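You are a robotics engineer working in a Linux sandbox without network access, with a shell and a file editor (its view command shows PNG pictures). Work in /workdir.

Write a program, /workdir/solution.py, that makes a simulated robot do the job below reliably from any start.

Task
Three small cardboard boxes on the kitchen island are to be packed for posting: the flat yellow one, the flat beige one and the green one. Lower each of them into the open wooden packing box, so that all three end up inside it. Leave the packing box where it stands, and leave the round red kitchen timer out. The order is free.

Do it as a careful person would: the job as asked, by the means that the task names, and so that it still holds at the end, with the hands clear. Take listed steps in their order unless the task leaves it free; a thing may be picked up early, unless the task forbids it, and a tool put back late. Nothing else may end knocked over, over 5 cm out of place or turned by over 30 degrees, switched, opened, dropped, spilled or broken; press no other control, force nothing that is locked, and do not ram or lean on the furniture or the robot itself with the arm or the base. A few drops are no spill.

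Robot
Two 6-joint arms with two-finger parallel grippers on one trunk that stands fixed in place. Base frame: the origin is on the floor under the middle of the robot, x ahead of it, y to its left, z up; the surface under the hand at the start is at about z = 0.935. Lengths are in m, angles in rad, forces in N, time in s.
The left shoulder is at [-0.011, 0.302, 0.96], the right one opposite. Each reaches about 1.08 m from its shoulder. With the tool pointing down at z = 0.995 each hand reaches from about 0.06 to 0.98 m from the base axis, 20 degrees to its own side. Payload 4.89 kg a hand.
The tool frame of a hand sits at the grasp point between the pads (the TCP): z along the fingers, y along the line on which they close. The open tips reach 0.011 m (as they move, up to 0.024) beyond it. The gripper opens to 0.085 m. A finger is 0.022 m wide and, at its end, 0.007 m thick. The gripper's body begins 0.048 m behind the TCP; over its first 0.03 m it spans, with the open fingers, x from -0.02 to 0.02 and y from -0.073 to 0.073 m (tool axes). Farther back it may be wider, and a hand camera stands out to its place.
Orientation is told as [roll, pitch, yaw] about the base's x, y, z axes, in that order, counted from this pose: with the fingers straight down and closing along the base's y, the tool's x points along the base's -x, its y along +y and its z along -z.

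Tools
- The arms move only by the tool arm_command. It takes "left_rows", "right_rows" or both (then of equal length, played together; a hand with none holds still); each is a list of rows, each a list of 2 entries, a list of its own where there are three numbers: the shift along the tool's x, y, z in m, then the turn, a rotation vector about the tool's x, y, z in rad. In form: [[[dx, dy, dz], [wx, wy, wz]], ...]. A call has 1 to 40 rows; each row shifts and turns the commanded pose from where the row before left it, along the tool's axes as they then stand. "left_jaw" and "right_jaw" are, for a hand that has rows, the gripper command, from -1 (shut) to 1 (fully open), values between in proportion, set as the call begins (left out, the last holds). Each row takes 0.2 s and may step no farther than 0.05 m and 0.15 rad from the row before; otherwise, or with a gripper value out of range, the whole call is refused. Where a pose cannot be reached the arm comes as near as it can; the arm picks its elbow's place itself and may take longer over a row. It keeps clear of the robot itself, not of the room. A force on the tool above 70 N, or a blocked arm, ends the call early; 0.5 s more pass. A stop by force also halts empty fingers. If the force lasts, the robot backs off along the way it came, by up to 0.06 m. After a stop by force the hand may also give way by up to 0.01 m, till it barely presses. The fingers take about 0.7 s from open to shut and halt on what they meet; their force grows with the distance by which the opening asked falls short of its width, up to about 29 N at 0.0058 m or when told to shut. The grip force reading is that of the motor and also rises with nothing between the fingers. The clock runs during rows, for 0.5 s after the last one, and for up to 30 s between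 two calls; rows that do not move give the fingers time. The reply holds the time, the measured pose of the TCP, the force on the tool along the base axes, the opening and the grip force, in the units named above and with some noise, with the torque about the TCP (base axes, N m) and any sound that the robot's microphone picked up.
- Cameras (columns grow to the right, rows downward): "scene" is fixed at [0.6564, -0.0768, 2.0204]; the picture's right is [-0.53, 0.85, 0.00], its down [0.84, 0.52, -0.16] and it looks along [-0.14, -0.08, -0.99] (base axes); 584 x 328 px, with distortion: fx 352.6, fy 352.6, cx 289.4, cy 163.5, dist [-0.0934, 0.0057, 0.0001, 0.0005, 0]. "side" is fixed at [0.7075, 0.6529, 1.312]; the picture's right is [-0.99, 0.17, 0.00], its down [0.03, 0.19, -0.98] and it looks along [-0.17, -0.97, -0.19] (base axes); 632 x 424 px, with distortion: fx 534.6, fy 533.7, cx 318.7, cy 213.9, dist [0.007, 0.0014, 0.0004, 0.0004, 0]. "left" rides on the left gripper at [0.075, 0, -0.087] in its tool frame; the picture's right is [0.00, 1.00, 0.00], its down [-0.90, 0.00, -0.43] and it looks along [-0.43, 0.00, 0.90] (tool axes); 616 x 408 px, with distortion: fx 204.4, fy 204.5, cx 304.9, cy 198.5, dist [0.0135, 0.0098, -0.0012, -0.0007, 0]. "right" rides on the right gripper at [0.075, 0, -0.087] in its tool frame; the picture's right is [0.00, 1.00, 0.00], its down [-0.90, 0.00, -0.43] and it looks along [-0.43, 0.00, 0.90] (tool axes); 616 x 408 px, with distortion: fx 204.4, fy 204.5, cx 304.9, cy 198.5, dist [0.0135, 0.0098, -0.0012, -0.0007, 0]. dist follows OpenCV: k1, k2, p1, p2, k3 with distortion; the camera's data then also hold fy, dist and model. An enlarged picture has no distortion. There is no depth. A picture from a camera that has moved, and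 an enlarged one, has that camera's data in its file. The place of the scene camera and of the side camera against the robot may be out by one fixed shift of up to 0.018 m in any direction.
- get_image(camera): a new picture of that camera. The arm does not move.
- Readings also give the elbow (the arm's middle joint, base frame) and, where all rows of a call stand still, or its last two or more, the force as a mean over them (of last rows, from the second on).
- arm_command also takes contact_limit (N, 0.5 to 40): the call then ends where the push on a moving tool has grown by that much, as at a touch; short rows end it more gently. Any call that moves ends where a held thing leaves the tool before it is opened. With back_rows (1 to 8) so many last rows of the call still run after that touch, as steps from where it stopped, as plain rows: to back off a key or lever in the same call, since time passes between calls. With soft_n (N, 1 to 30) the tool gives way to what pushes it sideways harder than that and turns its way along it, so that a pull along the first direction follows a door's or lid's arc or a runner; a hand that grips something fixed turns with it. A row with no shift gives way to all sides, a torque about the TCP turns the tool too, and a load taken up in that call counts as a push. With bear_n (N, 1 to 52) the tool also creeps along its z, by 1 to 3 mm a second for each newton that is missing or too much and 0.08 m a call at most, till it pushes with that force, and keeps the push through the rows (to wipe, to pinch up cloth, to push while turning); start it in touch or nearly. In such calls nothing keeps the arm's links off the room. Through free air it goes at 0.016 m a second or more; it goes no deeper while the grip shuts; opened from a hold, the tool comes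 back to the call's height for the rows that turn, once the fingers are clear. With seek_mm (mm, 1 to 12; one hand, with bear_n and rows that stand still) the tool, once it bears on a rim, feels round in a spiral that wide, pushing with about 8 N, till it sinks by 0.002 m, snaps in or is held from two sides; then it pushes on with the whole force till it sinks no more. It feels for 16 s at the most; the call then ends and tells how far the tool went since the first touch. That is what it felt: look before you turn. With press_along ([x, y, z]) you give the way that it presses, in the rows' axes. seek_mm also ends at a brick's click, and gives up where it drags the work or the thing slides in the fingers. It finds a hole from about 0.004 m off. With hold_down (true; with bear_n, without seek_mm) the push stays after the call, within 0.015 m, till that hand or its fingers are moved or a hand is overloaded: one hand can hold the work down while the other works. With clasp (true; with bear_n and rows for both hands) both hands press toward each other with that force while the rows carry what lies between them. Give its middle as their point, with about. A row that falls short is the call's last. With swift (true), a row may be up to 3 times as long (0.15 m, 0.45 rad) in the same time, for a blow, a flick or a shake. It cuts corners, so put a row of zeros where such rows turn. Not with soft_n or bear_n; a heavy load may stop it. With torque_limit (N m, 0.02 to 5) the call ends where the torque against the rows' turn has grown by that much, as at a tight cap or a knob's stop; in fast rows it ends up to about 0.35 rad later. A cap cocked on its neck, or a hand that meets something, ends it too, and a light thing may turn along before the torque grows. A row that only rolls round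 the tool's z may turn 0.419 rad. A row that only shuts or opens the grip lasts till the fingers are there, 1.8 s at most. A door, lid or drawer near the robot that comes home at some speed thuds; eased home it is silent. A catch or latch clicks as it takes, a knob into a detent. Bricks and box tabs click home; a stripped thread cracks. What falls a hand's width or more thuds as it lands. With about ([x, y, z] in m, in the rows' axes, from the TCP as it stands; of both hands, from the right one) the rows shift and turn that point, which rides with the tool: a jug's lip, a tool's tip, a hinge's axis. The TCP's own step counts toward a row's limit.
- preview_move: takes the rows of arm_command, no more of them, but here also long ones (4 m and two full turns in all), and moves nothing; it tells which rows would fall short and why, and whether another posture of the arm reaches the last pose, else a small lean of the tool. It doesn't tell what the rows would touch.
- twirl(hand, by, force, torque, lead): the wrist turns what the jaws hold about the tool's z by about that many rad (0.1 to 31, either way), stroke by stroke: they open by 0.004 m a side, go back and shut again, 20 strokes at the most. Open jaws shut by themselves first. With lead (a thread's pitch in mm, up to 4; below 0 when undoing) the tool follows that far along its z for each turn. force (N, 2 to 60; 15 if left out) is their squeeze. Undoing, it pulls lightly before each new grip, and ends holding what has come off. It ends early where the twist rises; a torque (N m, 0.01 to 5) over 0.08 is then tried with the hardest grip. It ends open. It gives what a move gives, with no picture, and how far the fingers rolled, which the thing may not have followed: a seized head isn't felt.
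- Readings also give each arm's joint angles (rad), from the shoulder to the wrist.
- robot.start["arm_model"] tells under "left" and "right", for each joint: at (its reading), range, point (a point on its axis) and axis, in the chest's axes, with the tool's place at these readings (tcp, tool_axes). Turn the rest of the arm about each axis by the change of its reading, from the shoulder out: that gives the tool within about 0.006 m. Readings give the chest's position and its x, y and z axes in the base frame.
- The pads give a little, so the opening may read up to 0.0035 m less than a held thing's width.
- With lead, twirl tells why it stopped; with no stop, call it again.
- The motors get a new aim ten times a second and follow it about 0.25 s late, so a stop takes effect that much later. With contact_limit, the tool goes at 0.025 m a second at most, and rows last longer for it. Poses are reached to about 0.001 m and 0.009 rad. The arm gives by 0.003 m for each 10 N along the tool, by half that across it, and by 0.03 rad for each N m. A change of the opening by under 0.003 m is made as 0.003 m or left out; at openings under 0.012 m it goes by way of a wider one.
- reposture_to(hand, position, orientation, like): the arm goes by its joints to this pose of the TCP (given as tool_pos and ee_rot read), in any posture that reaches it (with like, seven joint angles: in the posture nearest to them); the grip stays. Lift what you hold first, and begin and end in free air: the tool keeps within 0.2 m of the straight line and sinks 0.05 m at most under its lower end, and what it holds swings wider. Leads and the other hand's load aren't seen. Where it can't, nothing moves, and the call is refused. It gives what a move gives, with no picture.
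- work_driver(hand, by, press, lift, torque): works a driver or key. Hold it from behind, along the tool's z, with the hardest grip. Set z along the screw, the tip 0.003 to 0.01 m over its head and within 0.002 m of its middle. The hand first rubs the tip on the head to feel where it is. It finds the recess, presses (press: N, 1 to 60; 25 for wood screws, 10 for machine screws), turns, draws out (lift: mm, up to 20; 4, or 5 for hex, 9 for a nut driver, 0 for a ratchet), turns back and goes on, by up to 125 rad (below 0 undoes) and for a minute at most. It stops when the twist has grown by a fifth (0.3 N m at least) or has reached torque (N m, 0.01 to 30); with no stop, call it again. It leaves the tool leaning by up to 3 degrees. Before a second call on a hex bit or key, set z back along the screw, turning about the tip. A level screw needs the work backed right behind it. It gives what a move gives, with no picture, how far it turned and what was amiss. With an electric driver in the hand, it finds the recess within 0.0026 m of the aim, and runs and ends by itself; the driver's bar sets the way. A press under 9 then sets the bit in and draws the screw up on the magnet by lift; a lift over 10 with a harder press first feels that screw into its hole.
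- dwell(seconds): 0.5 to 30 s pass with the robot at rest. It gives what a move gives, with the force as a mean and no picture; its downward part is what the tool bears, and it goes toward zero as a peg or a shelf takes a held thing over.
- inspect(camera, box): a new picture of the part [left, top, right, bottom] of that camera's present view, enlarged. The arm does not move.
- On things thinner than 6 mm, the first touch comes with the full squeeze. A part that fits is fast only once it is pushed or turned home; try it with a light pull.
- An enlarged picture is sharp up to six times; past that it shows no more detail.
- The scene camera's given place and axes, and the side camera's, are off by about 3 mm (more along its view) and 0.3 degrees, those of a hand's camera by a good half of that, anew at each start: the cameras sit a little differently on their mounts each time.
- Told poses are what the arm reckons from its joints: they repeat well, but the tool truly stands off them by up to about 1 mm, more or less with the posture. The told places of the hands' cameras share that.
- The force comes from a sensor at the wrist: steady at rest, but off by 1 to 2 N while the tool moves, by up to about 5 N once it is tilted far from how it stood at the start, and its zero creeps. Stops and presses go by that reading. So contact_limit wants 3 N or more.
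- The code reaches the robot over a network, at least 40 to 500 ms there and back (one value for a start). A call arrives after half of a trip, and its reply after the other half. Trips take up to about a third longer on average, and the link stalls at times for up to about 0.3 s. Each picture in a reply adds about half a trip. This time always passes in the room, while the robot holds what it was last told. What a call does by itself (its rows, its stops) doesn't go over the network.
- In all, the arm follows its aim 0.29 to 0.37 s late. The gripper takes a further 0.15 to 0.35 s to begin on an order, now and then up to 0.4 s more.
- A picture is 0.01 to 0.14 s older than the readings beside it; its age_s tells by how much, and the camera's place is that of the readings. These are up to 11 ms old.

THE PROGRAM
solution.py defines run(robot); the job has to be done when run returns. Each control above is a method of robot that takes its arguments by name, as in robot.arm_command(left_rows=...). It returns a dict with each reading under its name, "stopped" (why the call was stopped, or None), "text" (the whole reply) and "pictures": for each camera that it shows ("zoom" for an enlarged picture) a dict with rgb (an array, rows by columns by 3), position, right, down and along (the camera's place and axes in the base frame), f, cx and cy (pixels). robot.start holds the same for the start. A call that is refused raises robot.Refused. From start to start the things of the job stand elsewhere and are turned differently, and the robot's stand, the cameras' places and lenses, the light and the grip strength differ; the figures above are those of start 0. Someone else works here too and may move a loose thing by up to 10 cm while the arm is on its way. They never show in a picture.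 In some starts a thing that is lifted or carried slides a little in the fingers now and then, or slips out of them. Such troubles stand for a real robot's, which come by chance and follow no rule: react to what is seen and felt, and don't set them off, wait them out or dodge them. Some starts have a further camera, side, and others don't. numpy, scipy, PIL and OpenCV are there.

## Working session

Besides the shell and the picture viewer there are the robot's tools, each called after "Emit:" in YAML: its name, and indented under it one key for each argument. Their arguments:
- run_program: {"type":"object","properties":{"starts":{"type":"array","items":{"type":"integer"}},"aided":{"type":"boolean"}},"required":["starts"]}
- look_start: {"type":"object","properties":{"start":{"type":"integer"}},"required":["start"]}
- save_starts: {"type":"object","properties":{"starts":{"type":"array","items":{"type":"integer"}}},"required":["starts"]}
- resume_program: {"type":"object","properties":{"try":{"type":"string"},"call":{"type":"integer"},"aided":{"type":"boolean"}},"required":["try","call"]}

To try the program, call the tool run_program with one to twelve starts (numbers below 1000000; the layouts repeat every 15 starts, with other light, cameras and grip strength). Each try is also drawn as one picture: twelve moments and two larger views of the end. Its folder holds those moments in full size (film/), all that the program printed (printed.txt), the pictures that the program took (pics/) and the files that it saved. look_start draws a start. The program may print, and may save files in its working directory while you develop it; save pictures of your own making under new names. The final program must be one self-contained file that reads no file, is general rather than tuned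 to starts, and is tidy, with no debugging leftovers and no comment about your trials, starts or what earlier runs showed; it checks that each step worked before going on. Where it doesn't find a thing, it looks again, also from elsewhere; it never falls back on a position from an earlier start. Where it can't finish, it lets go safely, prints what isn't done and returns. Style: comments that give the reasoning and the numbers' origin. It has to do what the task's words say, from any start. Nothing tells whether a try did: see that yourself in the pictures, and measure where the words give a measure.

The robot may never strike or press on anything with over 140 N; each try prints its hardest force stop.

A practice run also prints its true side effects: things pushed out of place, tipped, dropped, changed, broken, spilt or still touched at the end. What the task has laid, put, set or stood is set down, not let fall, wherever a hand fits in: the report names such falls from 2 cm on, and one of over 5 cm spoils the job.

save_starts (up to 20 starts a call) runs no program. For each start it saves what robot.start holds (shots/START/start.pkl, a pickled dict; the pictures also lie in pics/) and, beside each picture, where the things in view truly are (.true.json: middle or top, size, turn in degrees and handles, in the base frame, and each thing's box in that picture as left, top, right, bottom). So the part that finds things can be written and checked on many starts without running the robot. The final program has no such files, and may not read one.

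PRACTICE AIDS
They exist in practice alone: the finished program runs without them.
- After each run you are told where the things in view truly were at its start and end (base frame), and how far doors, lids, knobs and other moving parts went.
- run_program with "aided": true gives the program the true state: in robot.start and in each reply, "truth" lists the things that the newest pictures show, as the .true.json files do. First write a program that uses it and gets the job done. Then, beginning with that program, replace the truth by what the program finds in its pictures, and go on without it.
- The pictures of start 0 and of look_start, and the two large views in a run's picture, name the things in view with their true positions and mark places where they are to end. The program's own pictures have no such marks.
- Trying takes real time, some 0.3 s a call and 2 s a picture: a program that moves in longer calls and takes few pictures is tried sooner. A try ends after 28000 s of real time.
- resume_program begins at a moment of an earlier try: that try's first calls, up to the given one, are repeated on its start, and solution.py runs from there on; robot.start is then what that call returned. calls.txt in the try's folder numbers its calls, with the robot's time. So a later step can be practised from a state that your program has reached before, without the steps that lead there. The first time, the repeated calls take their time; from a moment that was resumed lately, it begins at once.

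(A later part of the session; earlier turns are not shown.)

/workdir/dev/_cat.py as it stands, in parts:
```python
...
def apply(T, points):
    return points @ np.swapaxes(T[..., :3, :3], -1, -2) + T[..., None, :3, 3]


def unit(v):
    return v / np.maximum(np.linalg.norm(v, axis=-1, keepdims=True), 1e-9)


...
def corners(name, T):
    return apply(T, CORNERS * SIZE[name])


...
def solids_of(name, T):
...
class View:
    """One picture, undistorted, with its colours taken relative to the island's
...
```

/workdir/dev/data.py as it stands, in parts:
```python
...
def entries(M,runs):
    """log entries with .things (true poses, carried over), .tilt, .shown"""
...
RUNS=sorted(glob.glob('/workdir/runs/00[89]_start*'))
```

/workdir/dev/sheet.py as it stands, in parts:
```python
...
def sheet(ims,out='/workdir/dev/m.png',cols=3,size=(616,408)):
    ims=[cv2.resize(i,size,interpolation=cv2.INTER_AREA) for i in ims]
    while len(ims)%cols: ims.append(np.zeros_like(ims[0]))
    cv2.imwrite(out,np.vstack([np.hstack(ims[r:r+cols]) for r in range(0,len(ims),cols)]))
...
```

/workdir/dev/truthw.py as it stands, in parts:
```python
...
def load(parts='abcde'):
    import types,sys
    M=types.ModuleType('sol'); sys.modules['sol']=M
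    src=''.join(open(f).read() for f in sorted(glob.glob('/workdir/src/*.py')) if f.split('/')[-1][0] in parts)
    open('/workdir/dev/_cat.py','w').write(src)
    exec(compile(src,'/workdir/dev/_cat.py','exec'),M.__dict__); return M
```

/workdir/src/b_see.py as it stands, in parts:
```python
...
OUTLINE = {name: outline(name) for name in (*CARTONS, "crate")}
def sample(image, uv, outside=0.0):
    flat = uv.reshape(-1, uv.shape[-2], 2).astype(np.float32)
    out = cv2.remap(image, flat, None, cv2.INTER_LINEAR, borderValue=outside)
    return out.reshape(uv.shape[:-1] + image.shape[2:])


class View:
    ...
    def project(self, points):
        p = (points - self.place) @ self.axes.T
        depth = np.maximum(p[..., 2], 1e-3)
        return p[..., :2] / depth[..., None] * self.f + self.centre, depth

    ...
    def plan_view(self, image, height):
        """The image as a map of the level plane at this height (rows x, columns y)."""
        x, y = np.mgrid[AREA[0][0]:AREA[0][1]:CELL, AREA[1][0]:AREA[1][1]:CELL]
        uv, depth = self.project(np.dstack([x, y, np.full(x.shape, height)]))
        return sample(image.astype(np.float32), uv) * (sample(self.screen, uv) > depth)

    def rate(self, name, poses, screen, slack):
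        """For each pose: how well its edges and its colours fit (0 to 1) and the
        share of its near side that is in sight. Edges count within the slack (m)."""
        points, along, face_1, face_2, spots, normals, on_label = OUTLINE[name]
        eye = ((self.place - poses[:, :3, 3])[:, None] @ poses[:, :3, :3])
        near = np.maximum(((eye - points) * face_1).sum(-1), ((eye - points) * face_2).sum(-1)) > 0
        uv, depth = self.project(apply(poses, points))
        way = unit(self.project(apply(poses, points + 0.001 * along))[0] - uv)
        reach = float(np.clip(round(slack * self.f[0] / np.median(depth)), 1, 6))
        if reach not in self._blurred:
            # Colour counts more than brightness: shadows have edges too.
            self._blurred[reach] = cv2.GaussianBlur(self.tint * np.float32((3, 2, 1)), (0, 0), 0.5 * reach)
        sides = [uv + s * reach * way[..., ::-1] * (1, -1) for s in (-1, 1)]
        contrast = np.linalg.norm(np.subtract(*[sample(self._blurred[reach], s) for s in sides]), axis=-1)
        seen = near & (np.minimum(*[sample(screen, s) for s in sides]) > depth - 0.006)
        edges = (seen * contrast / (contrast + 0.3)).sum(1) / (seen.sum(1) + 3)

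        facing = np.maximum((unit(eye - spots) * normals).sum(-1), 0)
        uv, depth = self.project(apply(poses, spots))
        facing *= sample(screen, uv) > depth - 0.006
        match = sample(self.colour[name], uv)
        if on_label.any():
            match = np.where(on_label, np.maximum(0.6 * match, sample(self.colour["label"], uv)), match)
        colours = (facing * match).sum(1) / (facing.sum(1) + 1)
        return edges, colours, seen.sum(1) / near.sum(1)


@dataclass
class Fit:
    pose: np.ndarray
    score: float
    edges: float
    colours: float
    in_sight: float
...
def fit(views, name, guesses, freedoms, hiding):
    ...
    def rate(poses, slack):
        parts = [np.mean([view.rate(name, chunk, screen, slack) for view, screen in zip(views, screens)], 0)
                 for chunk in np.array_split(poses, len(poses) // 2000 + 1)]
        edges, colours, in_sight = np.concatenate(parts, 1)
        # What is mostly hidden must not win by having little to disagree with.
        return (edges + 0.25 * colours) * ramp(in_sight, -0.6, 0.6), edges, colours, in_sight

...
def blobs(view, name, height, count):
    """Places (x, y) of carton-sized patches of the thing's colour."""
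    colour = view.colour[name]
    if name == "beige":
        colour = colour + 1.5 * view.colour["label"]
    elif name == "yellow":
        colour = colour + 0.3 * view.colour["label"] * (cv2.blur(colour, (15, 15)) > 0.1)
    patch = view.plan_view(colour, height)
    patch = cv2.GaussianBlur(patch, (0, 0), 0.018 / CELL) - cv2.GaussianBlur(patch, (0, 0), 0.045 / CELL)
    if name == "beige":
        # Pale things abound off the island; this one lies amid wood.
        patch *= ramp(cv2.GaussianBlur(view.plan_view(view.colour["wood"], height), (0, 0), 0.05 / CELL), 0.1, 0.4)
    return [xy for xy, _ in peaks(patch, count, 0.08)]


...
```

```bash
cd /workdir; cat src/d_job.py; cat dev/aided_eyes.py; cat dev/data.py dev/tscene.py dev/truthw.py dev/sheet.py
```

```text
# ---------------------------------------------------------------------------
# Moving the robot.
# ---------------------------------------------------------------------------
CRUISE = RIM + 0.075    # TCP height at which a leaning, empty hand clears the rim
PARK = {"left": (0.33, 0.62, 1.25), "right": (0.33, -0.62, 1.25)}   # beside the island's work area
TOUCH = 5.0             # N; well above the force sensor's 1 to 2 N of error in motion


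class Hands:
    def __init__(self, robot):
        self.robot, self.now = robot, robot.start
        self.arms = {hand: Arm(robot.start, hand) for hand in HANDS}

    def tool(self, hand):
        axes = Rotation.from_euler("xyz", self.now[hand + "_ee_rot"]).as_matrix()
        return pose(axes @ DOWN, self.now[hand + "_tool_pos"])

    def width(self, hand):
        return self.now[hand + "_width"]

    def route(self, hand, way, step=0.04, swing=0.13):
        """Closely spaced poses from the present one through the given ones."""
        arm, poses = self.arms[hand], [self.tool(hand)]
        for goal in way:
            for T in arm.between(poses[-1], goal, step, swing):
                leaned = T if arm.stretch(T) <= 1.004 else arm.leaning(T, T[:3, 3])
                poses.append(T if leaned is None else leaned)
        return poses

    def follow(self, hand, way, step=0.04, swing=0.13, **options):
        """Move through the poses. Returns why the robot stopped short, or None."""
        poses, rows = self.route(hand, way, step, swing), []
        for a, b in zip(poses, poses[1:]):
            change = np.linalg.inv(a) @ b
            shift, spin = change[:3, 3], Rotation.from_matrix(change[:3, :3]).as_rotvec()
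            # A lean added for reach can take a row past its 0.05 m or 0.15 rad.
            n = int(max(np.linalg.norm(shift) / 0.049, np.linalg.norm(spin) / 0.149)) + 1
            rows += [[(turn(-spin * i / n) @ shift / n).tolist(), (spin / n).tolist()] for i in range(n)]
        for first in range(0, len(rows), 40):
            self.now = self.robot.arm_command(**{hand + "_rows": rows[first:first + 40]}, **options)
            if self.now["stopped"]:
                return self.now["stopped"]
        return None

    def move(self, hand, way, **options):
        """Like follow, for a move that must get to its end."""
        stopped = self.follow(hand, way, **options)
        if stopped:
            raise Setback(stopped)
        if np.linalg.norm(self.tool(hand)[:3, 3] - way[-1][:3, 3]) > 0.01:
            raise Setback(f"the {hand} hand fell short of its goal")

    def jaws(self, hand, width):
        """Drive the jaws to an opening; 0 shuts them with the full grip."""
        self.now = self.robot.arm_command(**{hand + "_rows": [[[0, 0, 0], [0, 0, 0]]] * 3,
                                             hand + "_jaw": self.jaw_value(width)})

    @staticmethod
    def jaw_value(width):
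        return float(np.clip(2 * width / FULL_OPEN - 1, -1, 1))

    def above(self, hand, T, height=CRUISE):
        """The pose raised to at least this height, and leaned into reach."""
        T = shifted(T, EZ * max(height - T[2, 3], 0))
        leaned = self.arms[hand].leaning(T, T[:3, 3])
        return T if leaned is None else leaned

    def travel(self, hand, goal, opening=None):
        """Take an empty hand up, and over everything, to a pose at cruising height."""
        here = self.tool(hand)
        if here[2, 3] < CRUISE - 0.005:
            self.move(hand, [self.above(hand, here)])
        self.move(hand, [goal], **({hand + "_jaw": self.jaw_value(opening)} if opening else {}))

    def park(self, hand):
        if np.linalg.norm(self.tool(hand)[:3, 3] - PARK[hand]) > 0.02:
            self.travel(hand, pose(DOWN, PARK[hand]), FULL_OPEN)


# ---------------------------------------------------------------------------
# The job.
# ---------------------------------------------------------------------------
def distance(name, a, b):
    """How far a thing's corners lie from their places in the other pose."""
    gaps = np.linalg.norm(corners(name, a)[:, None] - corners(name, b), axis=-1)
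    return gaps.min(1).max()


class Job:
    def __init__(self, robot):
        self.hands, self.things = Hands(robot), {}
        self.eyes = Eyes(robot, self.hands, self.things)
        self.planner = Planner(self.hands.arms, self.things)

    def plan(self, name):
        direct = self.planner.direct(name)
        if direct:
            return direct[1], None
        staged = self.planner.staging(name, self.eyes.is_bare)
        if not staged:
            raise Setback(f"no way to move the {name} carton")
        return staged[0], staged[1].rest[:2, 3]

    def pick(self, name):
        for _ in range(5):
            grasp, spot = self.plan(name)
            hand, planned = grasp.hand, self.things[name]
            self.hands.park(HANDS[hand == "left"])
            self.hands.travel(hand, self.hands.above(hand, grasp.way[0]), grasp.opening)
            self.eyes.look(hand, name)
            if distance(name, planned, self.things[name]) > 0.03:
                continue
            self.hands.move(hand, grasp.way[:3])
            self.eyes.look(hand, name)
            if distance(name, planned, self.things[name]) > 0.01:
                continue
            break
        way = self.things[name] @ np.linalg.inv(planned) @ grasp.way
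        self.hands.move(hand, way[2:], contact_limit=TOUCH)
        self.hands.jaws(hand, grasp.width - 0.004)
        print("gripped", name, self.hands.width(hand), self.hands.now[hand + "_finger_force"])
        if self.hands.now[hand + "_finger_force"] < 3:
            self.hands.jaws(hand, grasp.opening)
            raise Setback("missed")
        self.eyes.in_hand(hand, name, grasp.held)
        self.hands.move(hand, way[[3, 2]], step=0.02)
        return grasp, spot

    def put(self, grasp, spot):
        hand, name = grasp.hand, grasp.name
        held = self.eyes.in_hand(hand, name, grasp.held)
        placing = (self.planner.packing(grasp, held) if spot is None
                   else next(self.planner.stagings(grasp, held, spot), None))
        foot = corners(name, self.hands.tool(hand) @ held)[:, 2].min()
        top = self.hands.above(hand, self.hands.tool(hand), self.hands.tool(hand)[2, 3] + RIM + OVER - foot)
        self.hands.move(hand, [top, self.hands.above(hand, placing.way[0], top[2, 3]), placing.way[0]], step=0.03, swing=0.1)
        held = self.eyes.in_hand(hand, name, held)
        if spot is None:
            self.eyes.look(hand, "crate")
            placing = self.planner.packing(grasp, held)
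        self.hands.move(hand, placing.way[:1])
        stopped = self.hands.follow(hand, [*placing.way[1:], shifted(placing.way[-1], -0.008 * EZ)], contact_limit=TOUCH)
        print("down", name, spot, stopped and stopped[30:60], (self.hands.tool(hand) - placing.way[-1])[:3, 3].round(4))
        if stopped and "left the tool" in stopped:
            raise Setback(stopped)
        self.eyes.in_hand(hand, name, held)
        self.hands.jaws(hand, grasp.width + LET_GO_ROOM)
        self.things[name] = placing.rest
        self.hands.move(hand, [*placing.way[-2::-1], self.hands.above(hand, placing.way[0])])
        self.eyes.look(hand, name)

    def run(self):
        for hand in HANDS:
            self.hands.park(hand)
        self.eyes.survey()
        for _ in range(10):
            left = [n for n in CARTONS if not self.planner.is_packed(n)]
            if not left:
                break
            try:
                self.put(*self.pick(left[0]))
            except Setback as why:
                print("SETBACK", self.hands.now["t"], why, [(self.hands.tool(h)[:3,3], self.hands.width(h), self.hands.now[h+"_finger_force"]) for h in HANDS], self.hands.now["text"].split("\n")[-1])
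                for hand in HANDS:
                    if self.hands.now[hand+"_finger_force"] > 3: return
                    if np.linalg.norm(self.hands.tool(hand)[:3, 3] - PARK[hand]) > 0.02:
                        self.hands.travel(hand, self.hands.above(hand, self.hands.tool(hand)), FULL_OPEN)
                        self.eyes.look(hand, "dropped")
                for hand in HANDS:
                    self.hands.park(hand)
                self.eyes.survey()
        for hand in HANDS:
            self.hands.park(hand)
        self.eyes.survey()


import pickle
LOG=[]
class Eyes:
    def __init__(s,robot,hands,things): s.r,s.h,s.things=robot,hands,things; s.last={}
    def is_bare(s,xy): return 0.52<xy[0] and abs(xy[1])<0.25
    def take(s,tag,cam,box=None,hand=None):
        r=s.r.get_image(camera=cam) if box is None else s.r.inspect(camera=cam,box=box)
        pic=list(r['pictures'].values())[0]
        LOG.append(dict(tag=tag,cam=cam,pic=pic,truth=r['truth'],tool=s.h.tool(hand) if hand else None,width=s.h.width(hand) if hand else None,t=s.h.now['t']))
        return r['truth']
    def upd(s,truth,tag,skip=None):
        seeds=[t for t in truth if t['name']=='seed box']
        items={}
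        if 'yellow' not in s.things:
            seeds.sort(key=lambda t:t['centre'][0]); items.update(zip(('yellow','beige'),seeds))
        else:
            best=min(itertools.permutations(('yellow','beige'),len(seeds)),key=lambda p:sum(min(0.1,np.linalg.norm(s.things[n][:3,3]-t['centre'])) for n,t in zip(p,seeds)))
            items.update(zip(best,seeds))
        for t in truth:
            n={'comb box':'crate','stock cube box':'green','kitchen timer':'timer'}.get(t['name'])
            if n: items[n]=t
        for n,t in items.items():
            key=(t['centre'],t['yaw'],t['tilt'],t['size'])
            if (n not in s.things or n!='timer' and (np.linalg.norm(s.things[n][:3,3]-t['centre'])>0.003 or t['tilt']>12) or n=='timer' and np.linalg.norm(s.things[n][:2,3]-t['centre'][:2])>0.003) and s.h.now['t']>8 and s.last.get(n)!=key: print('   truth',s.h.now['t'],tag,n,*key,t['foot_top_z'])
            s.last[n]=key
            R=turn([0,0,np.radians(t['yaw'])])
            h=t['foot_top_z'][1]-t['foot_top_z'][0]
            if n in CARTONS and t['tilt']>45:
                k=int(np.argmin(abs(SIZE[n]-h)))
                R=R@turn(np.pi/2*(EX if k==1 else EY)) if k!=2 else R
            T=pose(R,t['centre'])
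            if n=='timer': T[2,3]=TABLE+0.031
            if n in s.things and n!='timer':
                T=min((T,turned(T,np.pi*EZ,T[:3,3])),key=lambda U:abs(U-s.things[n]).sum())
            s.things[n]=T
    def survey(s):
        s.upd(s.take('survey','scene'),'survey')
        c=s.r.start['pictures']['scene']
        for n in ('crate','beige','green','yellow'):
            if n in s.things and (len(LOG)<6 or n=='crate'):
                d=s.things[n][:3,3]-c['position']; u=c['cx']+c['f']*(d@c['right'])/(d@c['along']); v=c['cy']+c['f']*(d@c['down'])/(d@c['along'])
                k=c['f']*0.15/1.1
                s.take('zoom '+n,'scene',[max(0,int(u-1.7*k)),max(0,int(v-k)),min(584,int(u+1.7*k)),min(328,int(v+k))])
    def look(s,hand,name):
        s.upd(s.take('look '+name,hand,hand=hand),'look '+name)
    def in_hand(s,hand,name,held):
        s.things[name]=s.h.tool(hand)@held
        s.upd(s.take('held '+name,hand,hand=hand),'held '+name)
        p=(np.linalg.inv(s.h.tool(hand))@s.things[name])[:3,3]
        if np.linalg.norm(p-held[:3,3])>0.002: print('      in hand',p.round(4),'planned',held[:3,3].round(4),'w',s.h.width(hand))
        held=held.copy(); held[[0,2],3]=p[[0,2]]
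        return held
def run(robot):
    LOG.clear()
    try: Job(robot).run()
    finally: pickle.dump(LOG,open('log.pkl','wb'))
import sys,glob,pickle,itertools,numpy as np
sys.path.insert(0,'/workdir/dev')
from truthw import *
def tpose(M,n,t):
    R=M.turn([0,0,np.radians(t['yaw'])]); h=t['foot_top_z'][1]-t['foot_top_z'][0]
    if n in M.CARTONS and 45<t['tilt']<135:
        k=int(np.argmin(abs(M.SIZE[n][:2]-h))); R=R@M.turn(np.pi/2*(M.EX if k==1 else M.EY))
    T=M.pose(R,t['centre'])
    if n=='timer': T[2,3]=0.966
    return T
def entries(M,runs):
    """log entries with .things (true poses, carried over), .tilt, .shown"""
    for run in runs:
        i=int(run.split('start')[-1]); th=start_truth(i%15,M); tilt={}
        for k,e in enumerate(pickle.load(open(f'{run}/log.pkl','rb'))):
            if not e.get('truth'): continue
            seeds=[t for t in e['truth'] if t['name']=='seed box']
            best=min(itertools.permutations(('yellow','beige'),len(seeds)),key=lambda p:sum(min(0.1,np.linalg.norm(th[n][:3,3]-t['centre'])) for n,t in zip(p,seeds)))
            if len(seeds)==1 and e['tag'].startswith('held') and e['tag'][5:] in('yellow','beige'): best=(e['tag'][5:],)
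            items=dict(zip(best,seeds))
            for t in e['truth']:
                n={'comb box':'crate','stock cube box':'green','kitchen timer':'timer'}.get(t['name'])
                if n: items[n]=t
            for n,t in items.items(): th[n]=tpose(M,n,t); tilt[n]=abs((t['tilt']+45)%90-45)
            yield dict(e,things=dict(th),tilt=dict(tilt),shown=set(items),run=run.split('/')[-1],k=k)
RUNS=sorted(glob.glob('/workdir/runs/00[89]_start*'))
from data import *
import cv2,time
M=load('ab')
def err(n,T,U):
    d=(T-U)[:3,3]; k,_=M.up_axis(U); 
    a=[i for i in range(3) if i!=k][0]
    yaw=np.degrees(np.arctan2(T[1,a],T[0,a])-np.arctan2(U[1,a],U[0,a])); return d,(yaw+90)%180-90,M.up_axis(T)[0]==k
if __name__=='__main__':
  for i in map(int,sys.argv[2:]):
    s=pickle.load(open(f'/workdir/shots/{i}/start.pkl','rb')); th=start_truth(i%15,M); cam=sys.argv[1]
    t0=time.time(); v=M.View(s['pictures'][cam]); known={}; line=[]
    for n in ('crate',)+M.CARTONS:
        hiding=M.joined(*[M.solids_of(a,T) for a,T in known.items()])
        gs=M.crate_guesses(v) if n=='crate' else [M.resting_guesses(v,n,xy,0.96,M.TABLE) for xy in M.blobs(v,n,0.96,3)]
        fits=sorted([M.fit([v],n,g,M.ON_A_LEVEL,hiding) for g in gs],key=lambda f:-f.score)
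        if not fits: line.append(n+' NONE'); continue
        f=fits[0]; d,y,same=err(n,f.pose,th[n]); known[n]=f.pose
        if n=='crate': d0=d; 
        e=np.linalg.norm((d-d0*(n!='crate'))[:2])*1000
        line.append('%s%s %2.0fmm %3.0f° e%.2f c%.2f/%s'%('!!' if e>(30 if n=='crate' else 12) or abs(y)>8 or not same else '',n[0],e,y,f.edges,f.colours,'%.2f,%.2f'%(fits[1].edges,fits[1].colours) if len(fits)>1 else '-'))
    print(i,' | '.join(line),'%.1fs'%(time.time()-t0))
import json,glob,pickle,numpy as np
def truth_things(things,M):
    out={}; seeds=[]
    for t in things:
        if 'size' not in t: continue
        T=M.pose(M.turn([0,0,np.radians(t['yaw'])]),t['centre'])
        if t['name']=='comb box': out['crate']=T
        elif t['name']=='stock cube box': out['green']=T
        elif t['name']=='seed box':
            if not any(np.allclose(T,s) for s in seeds): seeds.append(T)
        elif t['name']=='kitchen timer': T[2,3]=0.935+0.031; out['timer']=T
    seeds.sort(key=lambda T:T[0,3])
    for n,T in zip(('yellow','beige'),seeds): out[n]=T
    return out
def start_truth(i,M):
    th=[]
    for f in glob.glob(f'/workdir/shots/{i}/pics/*.true.json'): th+=json.load(open(f))['things']
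    return truth_things(th,M)
def load(parts='abcde'):
    import types,sys
    M=types.ModuleType('sol'); sys.modules['sol']=M
    src=''.join(open(f).read() for f in sorted(glob.glob('/workdir/src/*.py')) if f.split('/')[-1][0] in parts)
    open('/workdir/dev/_cat.py','w').write(src)
    exec(compile(src,'/workdir/dev/_cat.py','exec'),M.__dict__); return M
import sys,pickle,numpy as np,cv2
def sheet(ims,out='/workdir/dev/m.png',cols=3,size=(616,408)):
    ims=[cv2.resize(i,size,interpolation=cv2.INTER_AREA) for i in ims]
    while len(ims)%cols: ims.append(np.zeros_like(ims[0]))
    cv2.imwrite(out,np.vstack([np.hstack(ims[r:r+cols]) for r in range(0,len(ims),cols)]))
if __name__=='__main__':
    ims=[]
    for a in sys.argv[1:]:
        run,idx=a.split(':'); L=pickle.load(open(f'/workdir/runs/{run}/log.pkl','rb'))
        for i in idx.split(','):
            e=L[int(i)]; im=e['pic']['rgb'][...,::-1].copy(); cv2.putText(im,f"{run} {i} {e['tag']}",(5,18),0,0.55,(0,255,255),2); ims.append(im)
    sheet(ims)
```

```bash
cd /workdir; nproc; free -g; ls runs; cd dev; python3 - <<'E'
import pickle
L=pickle.load(open('/workdir/runs/008_start2/log.pkl','rb'))
for i,e in enumerate(L): print(i,e['tag'],e['cam'],e['pic']['rgb'].shape,e['t'],round(e['pic']['f']),[k for k in e['pic'] if k not in('rgb',)])
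E
python3 sheet.py 008_start2:0,1,2,3,5,6,7,8,9,10,11,12
```

```text
2
               total        used        free      shared  buff/cache   available
Mem:               3           0           3           0           0           3
Swap:              0           0           0
002_start0
003_start0
004_start0
004_start11
004_start2
004_start7
005_start1
005_start11
005_start5
005_start7
006_start11
006_start7
007_start11
007_start22
007_start7
008_start1
008_start2
008_start3
008_start4
008_start5
008_start6
008_start7
008_start8
009_start10
009_start11
009_start12
009_start13
009_start14
009_start9
0 survey scene (328, 584, 3) 6.4 280 ['position', 'right', 'down', 'along', 'f', 'cx', 'cy', 'fy', 'dist', 'model', 'age_s']
1 zoom crate scene (327, 584, 3) 6.4 1196 ['position', 'right', 'down', 'along', 'f', 'cx', 'cy', 'age_s']
2 zoom beige scene (327, 584, 3) 6.4 1168 ['position', 'right', 'down', 'along', 'f', 'cx', 'cy', 'age_s']
3 zoom green scene (327, 584, 3) 6.4 1109 ['position', 'right', 'down', 'along', 'f', 'cx', 'cy', 'age_s']
4 zoom yellow scene (327, 584, 3) 6.4 1176 ['position', 'right', 'down', 'along', 'f', 'cx', 'cy', 'age_s']
5 look yellow right (408, 616, 3) 13.0 204 ['position', 'right', 'down', 'along', 'f', 'cx', 'cy', 'fy', 'dist', 'model', 'age_s']
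6 look yellow right (408, 616, 3) 14.6 204 ['position', 'right', 'down', 'along', 'f', 'cx', 'cy', 'fy', 'dist', 'model', 'age_s']
7 held yellow right (408, 616, 3) 18.7 204 ['position', 'right', 'down', 'along', 'f', 'cx', 'cy', 'fy', 'dist', 'model', 'age_s']
8 held yellow right (408, 616, 3) 20.1 204 ['position', 'right', 'down', 'along', 'f', 'cx', 'cy', 'fy', 'dist', 'model', 'age_s']
9 held yellow right (408, 616, 3) 26.2 204 ['position', 'right', 'down', 'along', 'f', 'cx', 'cy', 'fy', 'dist', 'model', 'age_s']
10 look crate right (408, 616, 3) 26.2 204 ['position', 'right', 'down', 'along', 'f', 'cx', 'cy', 'fy', 'dist', 'model', 'age_s']
11 held yellow right (408, 616, 3) 32.8 204 ['position', 'right', 'down', 'along', 'f', 'cx', 'cy', 'fy', 'dist', 'model', 'age_s']
12 look yellow right (408, 616, 3) 36.9 204 ['position', 'right', 'down', 'along', 'f', 'cx', 'cy', 'fy', 'dist', 'model', 'age_s']
13 look beige right (408, 616, 3) 40.0 204 ['position', 'right', 'down', 'along', 'f', 'cx', 'cy', 'fy', 'dist', 'model', 'age_s']
14 look beige right (408, 616, 3) 41.5 204 ['position', 'right', 'down', 'along', 'f', 'cx', 'cy', 'fy', 'dist', 'model', 'age_s']
15 held beige right (408, 616, 3) 46.2 204 ['position', 'right', 'down', 'along', 'f', 'cx', 'cy', 'fy', 'dist', 'model', 'age_s']
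16 held beige right (408, 616, 3) 47.6 204 ['position', 'right', 'down', 'along', 'f', 'cx', 'cy', 'fy', 'dist', 'model', 'age_s']
17 held beige right (408, 616, 3) 51.9 204 ['position', 'right', 'down', 'along', 'f', 'cx', 'cy', 'fy', 'dist', 'model', 'age_s']
18 look crate right (408, 616, 3) 51.9 204 ['position', 'right', 'down', 'along', 'f', 'cx', 'cy', 'fy', 'dist', 'model', 'age_s']
19 held beige right (408, 616, 3) 57.5 204 ['position', 'right', 'down', 'along', 'f', 'cx', 'cy', 'fy', 'dist', 'model', 'age_s']
20 look beige right (408, 616, 3) 61.6 204 ['position', 'right', 'down', 'along', 'f', 'cx', 'cy', 'fy', 'dist', 'model', 'age_s']
21 look green left (408, 616, 3) 71.3 204 ['position', 'right', 'down', 'along', 'f', 'cx', 'cy', 'fy', 'dist', 'model', 'age_s']
22 look green left (408, 616, 3) 72.7 204 ['position', 'right', 'down', 'along', 'f', 'cx', 'cy', 'fy', 'dist', 'model', 'age_s']
23 held green left (408, 616, 3) 77.3 204 ['position', 'right', 'down', 'along', 'f', 'cx', 'cy', 'fy', 'dist', 'model', 'age_s']
24 held green left (408, 616, 3) 78.7 204 ['position', 'right', 'down', 'along', 'f', 'cx', 'cy', 'fy', 'dist', 'model', 'age_s']
25 held green left (408, 616, 3) 89.5 204 ['position', 'right', 'down', 'along', 'f', 'cx', 'cy', 'fy', 'dist', 'model', 'age_s']
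26 look crate left (408, 616, 3) 89.5 204 ['position', 'right', 'down', 'along', 'f', 'cx', 'cy', 'fy', 'dist', 'model', 'age_s']
27 held green left (408, 616, 3) 96.2 204 ['position', 'right', 'down', 'along', 'f', 'cx', 'cy', 'fy', 'dist', 'model', 'age_s']
28 look green left (408, 616, 3) 100.3 204 ['position', 'right', 'down', 'along', 'f', 'cx', 'cy', 'fy', 'dist', 'model', 'age_s']
29 survey scene (328, 584, 3) 104.5 280 ['position', 'right', 'down', 'along', 'f', 'cx', 'cy', 'fy', 'dist', 'model', 'age_s']
30 zoom crate scene (327, 584, 3) 104.5 1196 ['position', 'right', 'down', 'along', 'f', 'cx', 'cy', 'age_s']
```

View /workdir/dev/m.png

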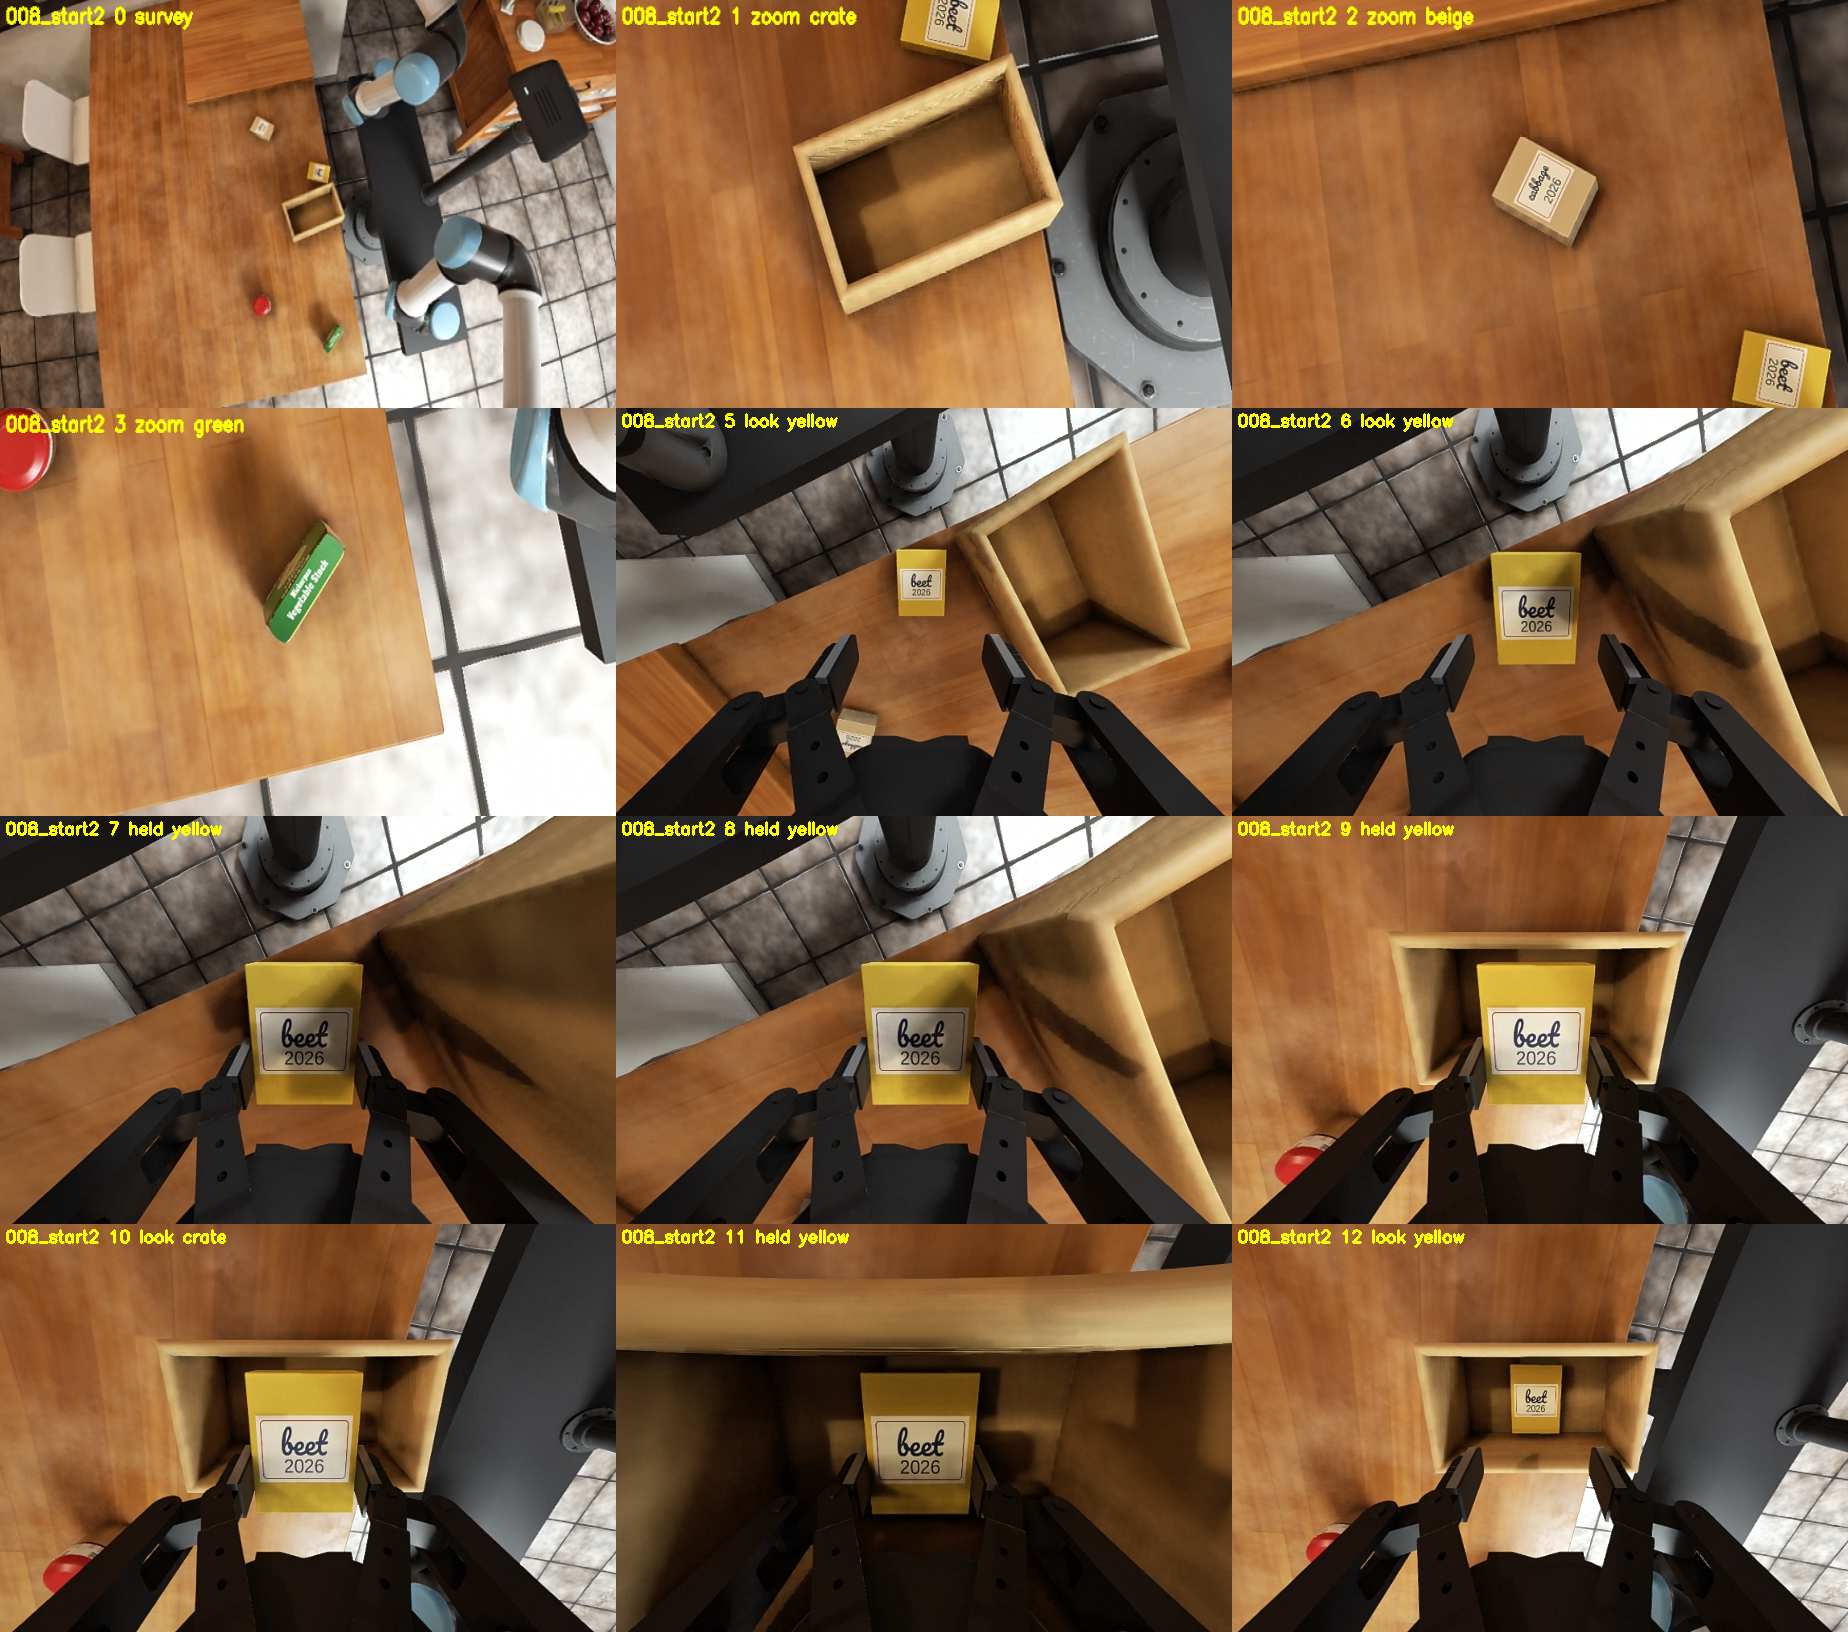

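```bash
cd /workdir; python3 - <<'E'
import re
s=open('src/b_see.py').read()
old=s[s.index("    def rate(self, name, poses, screen, slack):"):s.index("@dataclass\nclass Fit")]
new='''    def rate(self, name, poses, screen, slack):
        """For each pose: how well its edges and its colours fit (1 at best) and the
        share of its near side that is in sight. Edges count within the slack (m)."""
        points, along, face_1, face_2, spots, normals, on_label = OUTLINE[name]
        eye = ((self.place - poses[:, :3, 3])[:, None] @ poses[:, :3, :3])
        front_1, front_2 = (((eye - points) * face).sum(-1) > 0 for face in (face_1, face_2))
        near = front_1 | front_2
        uv, depth = self.project(apply(poses, points))
        across = unit(self.project(apply(poses, points + 0.001 * along))[0] - uv)[..., ::-1] * (1, -1)
        across *= np.sign((across * (uv - self.project(poses[:, None, :3, 3])[0])).sum(-1, keepdims=True))
        reach = float(np.clip(round(slack * self.f[0] / np.median(depth)), 1, 6))
        if reach not in self._blurred:
            # Colour counts more than brightness: shadows have edges too.
            self._blurred[reach] = cv2.GaussianBlur(self.tint * np.float32((3, 2, 1)), (0, 0), 0.5 * reach)
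        sides = [uv + s * reach * across for s in (-1, 1)]
        contrast = np.linalg.norm(np.subtract(*[sample(self._blurred[reach], s) for s in sides]), axis=-1)
        seen = near & (np.minimum(*[sample(screen, s) for s in sides]) > depth - 0.006)
        edges = (seen * contrast / (contrast + 0.3)).sum(1) / (seen.sum(1) + 3)

        # The thing's colour has to fill the outline, and to end there.
        contour = seen & (front_1 != front_2) & (name != "crate")
        spill = (contour * sample(self.colour[name], uv + (reach + 2) * across)).sum(1) / (contour.sum(1) + 1)
        facing = np.maximum((unit(eye - spots) * normals).sum(-1), 0)
        uv, depth = self.project(apply(poses, spots))
        facing *= sample(screen, uv) > depth - 0.006
        match = sample(self.colour[name], uv)
        if on_label.any():
            match = np.where(on_label, np.maximum(0.6 * match, sample(self.colour["label"], uv)), match)
        colours = (facing * match).sum(1) / (facing.sum(1) + 1) - spill
        return edges, colours, seen.sum(1) / np.maximum(near.sum(1), 1)


'''
s=s.replace(old,new).replace("(edges + 0.25 * colours)","(edges + 0.5 * colours)")
s=s.replace('''colour = colour + 0.3 * view.colour["label"] * (cv2.blur(colour, (15, 15)) > 0.1)
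    patch = view.plan_view(colour, height)''','''pass
    patch = view.plan_view(colour, height)
    if name == "yellow":
        patch += view.plan_view(view.colour["label"], height) * (cv2.blur(patch, (15, 15)) > 0.1)''')
open('src/b_see.py','w').write(s)
E
cd dev; python3 tscene.py scene $(seq 0 19)
```

```text
0 c 15mm  -1° e0.60 c0.98/0.37,0.53 | y  3mm  -0° e0.71 c0.93/- | b  3mm   0° e0.62 c0.96/0.62,0.96 | g  7mm  -2° e0.60 c0.76/- 0.8s
1 c 16mm  -0° e0.58 c0.98/0.30,0.47 | y  2mm   0° e0.74 c0.91/- | b  2mm  -2° e0.60 c0.90/0.73,0.48 | g  8mm  -2° e0.54 c0.72/0.55,0.70 0.9s
2 c 19mm   0° e0.67 c0.97/0.53,0.65 | y  0mm   1° e0.72 c0.75/- | b  2mm  -1° e0.63 c0.94/0.71,0.42 | g 10mm   0° e0.61 c0.81/- 0.8s
3 c 12mm   1° e0.59 c0.98/0.53,0.63 | y  3mm  -0° e0.71 c0.78/- | b  8mm   1° e0.62 c0.96/0.62,0.96 | !!g  3mm  66° e0.60 c0.59/- 0.8s
4 c  2mm  -0° e0.60 c0.98/0.38,0.43 | y  2mm   0° e0.70 c0.88/0.68,0.25 | b  2mm   2° e0.61 c0.96/0.55,0.80 | g  4mm   1° e0.65 c0.49/- 1.0s
5 c  9mm  -0° e0.66 c0.98/0.48,0.63 | y  3mm   0° e0.69 c0.87/- | b  4mm  -2° e0.61 c0.96/0.61,0.96 | !!g  7mm  35° e0.64 c0.58/0.64,0.57 0.9s
6 c  6mm   0° e0.65 c0.98/0.53,0.64 | y  4mm   0° e0.70 c0.89/- | b  3mm  -1° e0.63 c0.96/0.63,0.96 | !!g  6mm  60° e0.64 c0.63/- 0.8s
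7 c 14mm  -0° e0.70 c0.98/0.62,0.63 | y  2mm   0° e0.71 c0.84/- | b  3mm  -0° e0.62 c0.96/0.70,0.53 | !!g  5mm  63° e0.62 c0.50/- 0.8s
8 c 22mm  -0° e0.63 c0.98/0.38,0.49 | y  4mm  -1° e0.71 c0.94/- | b  5mm   0° e0.61 c0.94/0.70,0.55 | !!g  3mm  83° e0.65 c0.65/- 0.8s
9 c  4mm  -0° e0.73 c0.98/0.38,0.39 | y  3mm   1° e0.70 c0.76/0.67,0.19 | b  3mm  -0° e0.68 c0.94/0.70,0.44 | g  8mm  -1° e0.64 c0.66/- 0.9s
10 c 10mm  -1° e0.63 c0.97/0.37,0.51 | y  3mm   2° e0.73 c0.87/- | b  5mm  -0° e0.64 c0.95/0.71,0.53 | !!g  3mm  42° e0.57 c0.41/- 0.8s
11 c 12mm   1° e0.66 c0.98/0.54,0.60 | y  3mm   0° e0.67 c0.88/0.65,0.19 | b  4mm   1° e0.65 c0.95/0.66,0.37 | g  4mm   1° e0.62 c0.44/0.62,0.44 1.1s
12 c 10mm   0° e0.60 c0.98/0.30,0.55 | y  1mm  -1° e0.70 c0.94/- | b  2mm   0° e0.62 c0.96/0.69,0.53 | !!g  8mm -87° e0.57 c0.79/0.57,0.79 0.9s
13 c 11mm   1° e0.64 c0.98/0.53,0.73 | y  2mm  -1° e0.70 c0.94/- | b  3mm   0° e0.63 c0.95/0.70,0.52 | g  7mm   4° e0.61 c0.66/0.60,0.68 0.9s
14 c  4mm   0° e0.56 c0.98/0.47,0.60 | y  3mm  -2° e0.70 c0.92/- | b  4mm  -1° e0.62 c0.95/0.69,0.51 | g  6mm   0° e0.69 c0.61/0.70,0.60 0.9s
15 c 11mm  -0° e0.72 c0.98/0.51,0.61 | y  3mm  -1° e0.71 c0.90/0.61,0.14 | b  4mm   0° e0.65 c0.96/0.65,0.95 | g  7mm   0° e0.68 c0.66/0.69,0.65 1.0s
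16 c  8mm  -0° e0.66 c0.98/0.42,0.46 | y  3mm   0° e0.71 c0.87/- | b  3mm  -1° e0.58 c0.96/0.69,0.49 | !!g  2mm -57° e0.57 c0.53/0.58,0.52 0.9s
17 c 14mm   1° e0.63 c0.98/0.40,0.47 | y  3mm   1° e0.72 c0.93/0.53,0.12 | b  4mm   1° e0.61 c0.96/0.61,0.96 | g  6mm  -3° e0.59 c0.62/0.59,0.61 1.0s
18 c 13mm  -0° e0.56 c0.97/0.50,0.64 | y  1mm  -0° e0.71 c0.85/- | b  2mm  -0° e0.64 c0.93/0.63,0.78 | !!g  5mm  66° e0.63 c0.57/- 0.9s
19 c 12mm  -0° e0.66 c0.98/0.40,0.49 | y  2mm  -1° e0.67 c0.83/0.67,0.17 | b  3mm   1° e0.59 c0.95/0.59,0.95 | !!g  2mm -11° e0.63 c0.45/- 1.0s
```

```bash
cd /workdir/dev; cat > draw.py <<'E'
from data import *
import cv2
from sheet import sheet
def undist(pic):
    f=pic['f']; K=np.array([[f,0,pic['cx']],[0,pic.get('fy',f),pic['cy']],[0,0,1]])
    return cv2.undistort(pic['rgb'],K,np.asarray(pic.get('dist',np.zeros(5)),float))[...,::-1].copy()
def box(M,im,v,n,T,col,th=1):
    uv,d=v.project(M.corners(n,T))
    if d.min()<0.005: return
    for i in range(8):
        for b in (1,2,4):
            if not i&b: cv2.line(im,tuple(np.clip(uv[i]*8,-1e6,1e6).astype(int).tolist()),tuple(np.clip(uv[i|b]*8,-1e6,1e6).astype(int).tolist()),col,th,cv2.LINE_AA,3)
def text(im,s,y=18): cv2.putText(im,s,(5,y),0,0.55,(0,0,0),4); cv2.putText(im,s,(5,y),0,0.55,(0,255,255),1)
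E
python3 - <<'E'
from draw import *
M=load('ab'); ims=[]
for e in entries(M,RUNS):
    if e['tag']=='zoom green':
        v=M.View(e['pic']); im=undist(e['pic']); m=cv2.cvtColor((v.colour['green']*255).astype(np.uint8),cv2.COLOR_GRAY2BGR)
        c=v.project(e['things']['green'][:3,3])[0].astype(int); s=np.s_[max(0,c[1]-100):c[1]+100,max(0,c[0]-100):c[0]+100]
        ims.append(np.hstack([im[s],m[s]]))
sheet(ims,cols=4,size=(440,220))
E
```

```text
(no output)
```

View /workdir/dev/m.png

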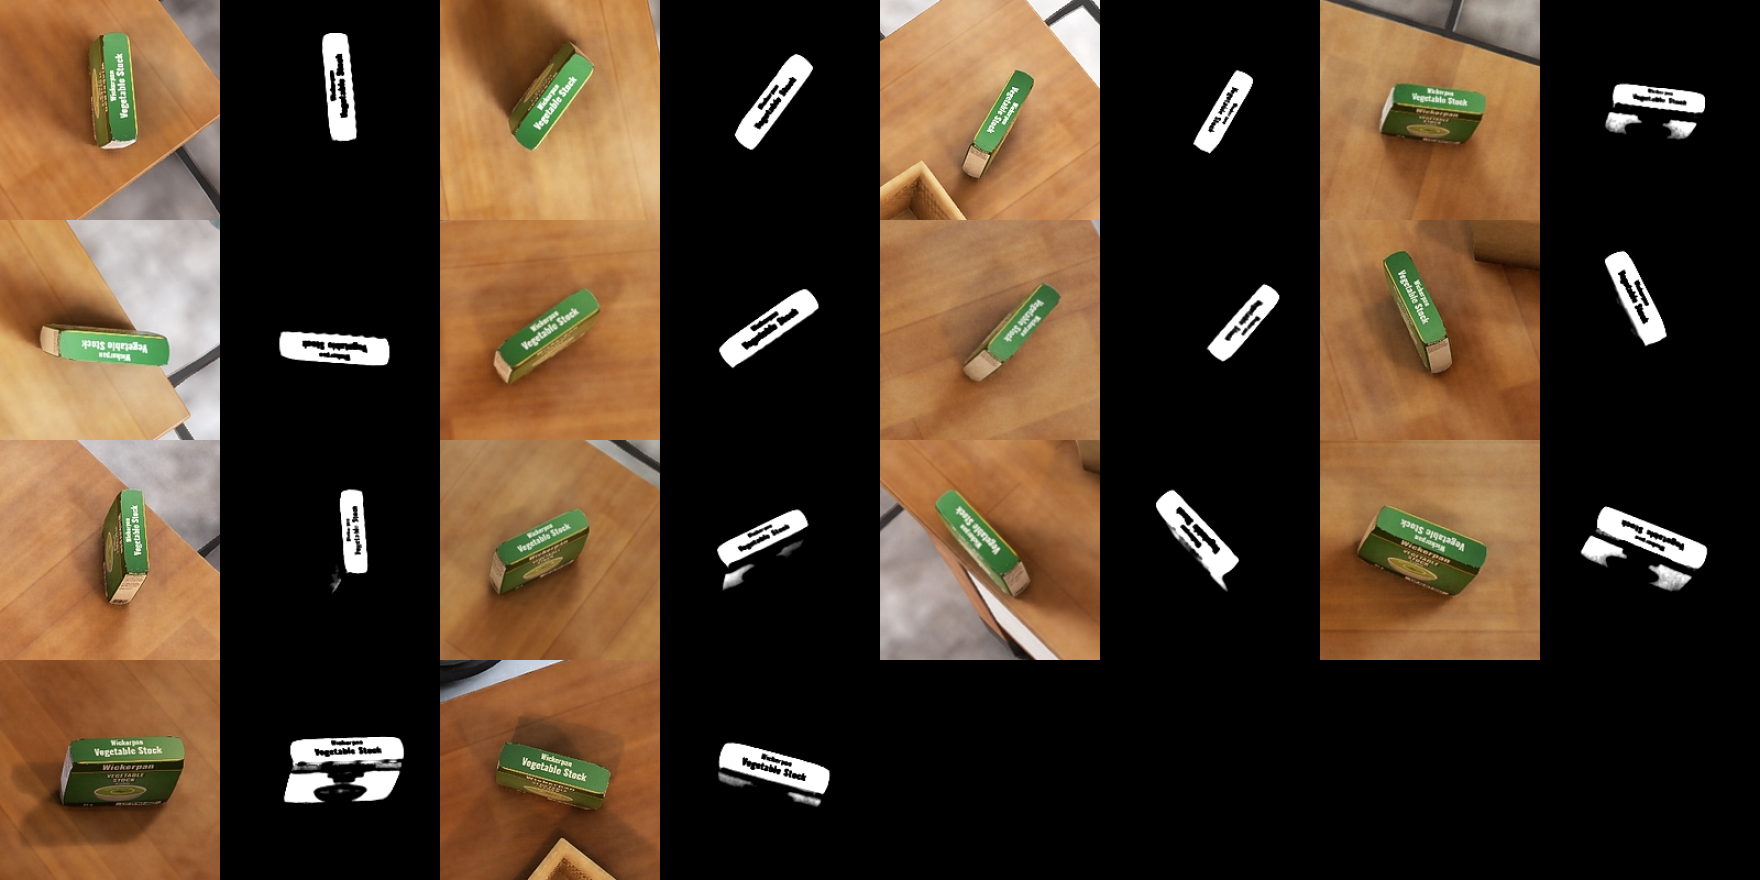

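```bash
cd /workdir/dev; python3 - <<'E'
from draw import *
M=load('ab'); ims=[]; S={0:[],1:[],2:[]}
for e in entries(M,RUNS):
    if 'green' in e['tag'] and 'green' in e['shown'] and e['tilt']['green']<3:
        v=M.View(e['pic'],e['tool'],e['width']); T=e['things']['green']
        if e['cam']=='scene': continue
        sc=v.depth(M.solids_of('crate',e['things']['crate']))
        spots,normals=M.OUTLINE['green'][4:6]
        P=M.apply(T,spots); uv,d=v.project(P); N=normals@T[:3,:3].T
        ok=((M.unit(v.place-P)*N).sum(1)>0.3)&(M.sample(sc,uv[None])[0]>d)
        t=M.sample(v.tint,uv[None])[0]
        for k in range(3): S[k]+=list(t[ok&(abs(normals[:,k])>0.5)])
        im=undist(e['pic']); box(M,im,v,'green',T,(255,0,255)); text(im,f"{e['run']} {e['k']} {e['tag']}"); ims.append(im[:330,150:460])
for k in S: print(k,len(S[k])); print(np.percentile(S[k],[5,15,30,50,70,85,95],0).T.round(2))
print(len(ims))
sheet(ims[::3][:36],cols=9,size=(217,231))
E
```

```text
0 22
[[-0.76 -0.52 -0.36 -0.34 -0.26 -0.22 -0.18]
 [-0.5  -0.48 -0.41 -0.35 -0.27 -0.16  0.01]
 [-0.38 -0.29 -0.    0.28  0.35  0.49  0.55]]
1 339
[[-1.06 -0.93 -0.81 -0.61 -0.44 -0.38 -0.33]
 [-0.49 -0.42 -0.31 -0.07  0.05  0.13  0.23]
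 [-0.77 -0.52 -0.31 -0.12  0.12  0.36  0.52]]
2 553
[[-1.25 -1.14 -0.89 -0.71 -0.51 -0.42 -0.35]
 [-0.42 -0.37 -0.27 -0.05  0.12  0.28  0.34]
 [-0.94 -0.74 -0.46 -0.07  0.15  0.41  0.52]]
128
```

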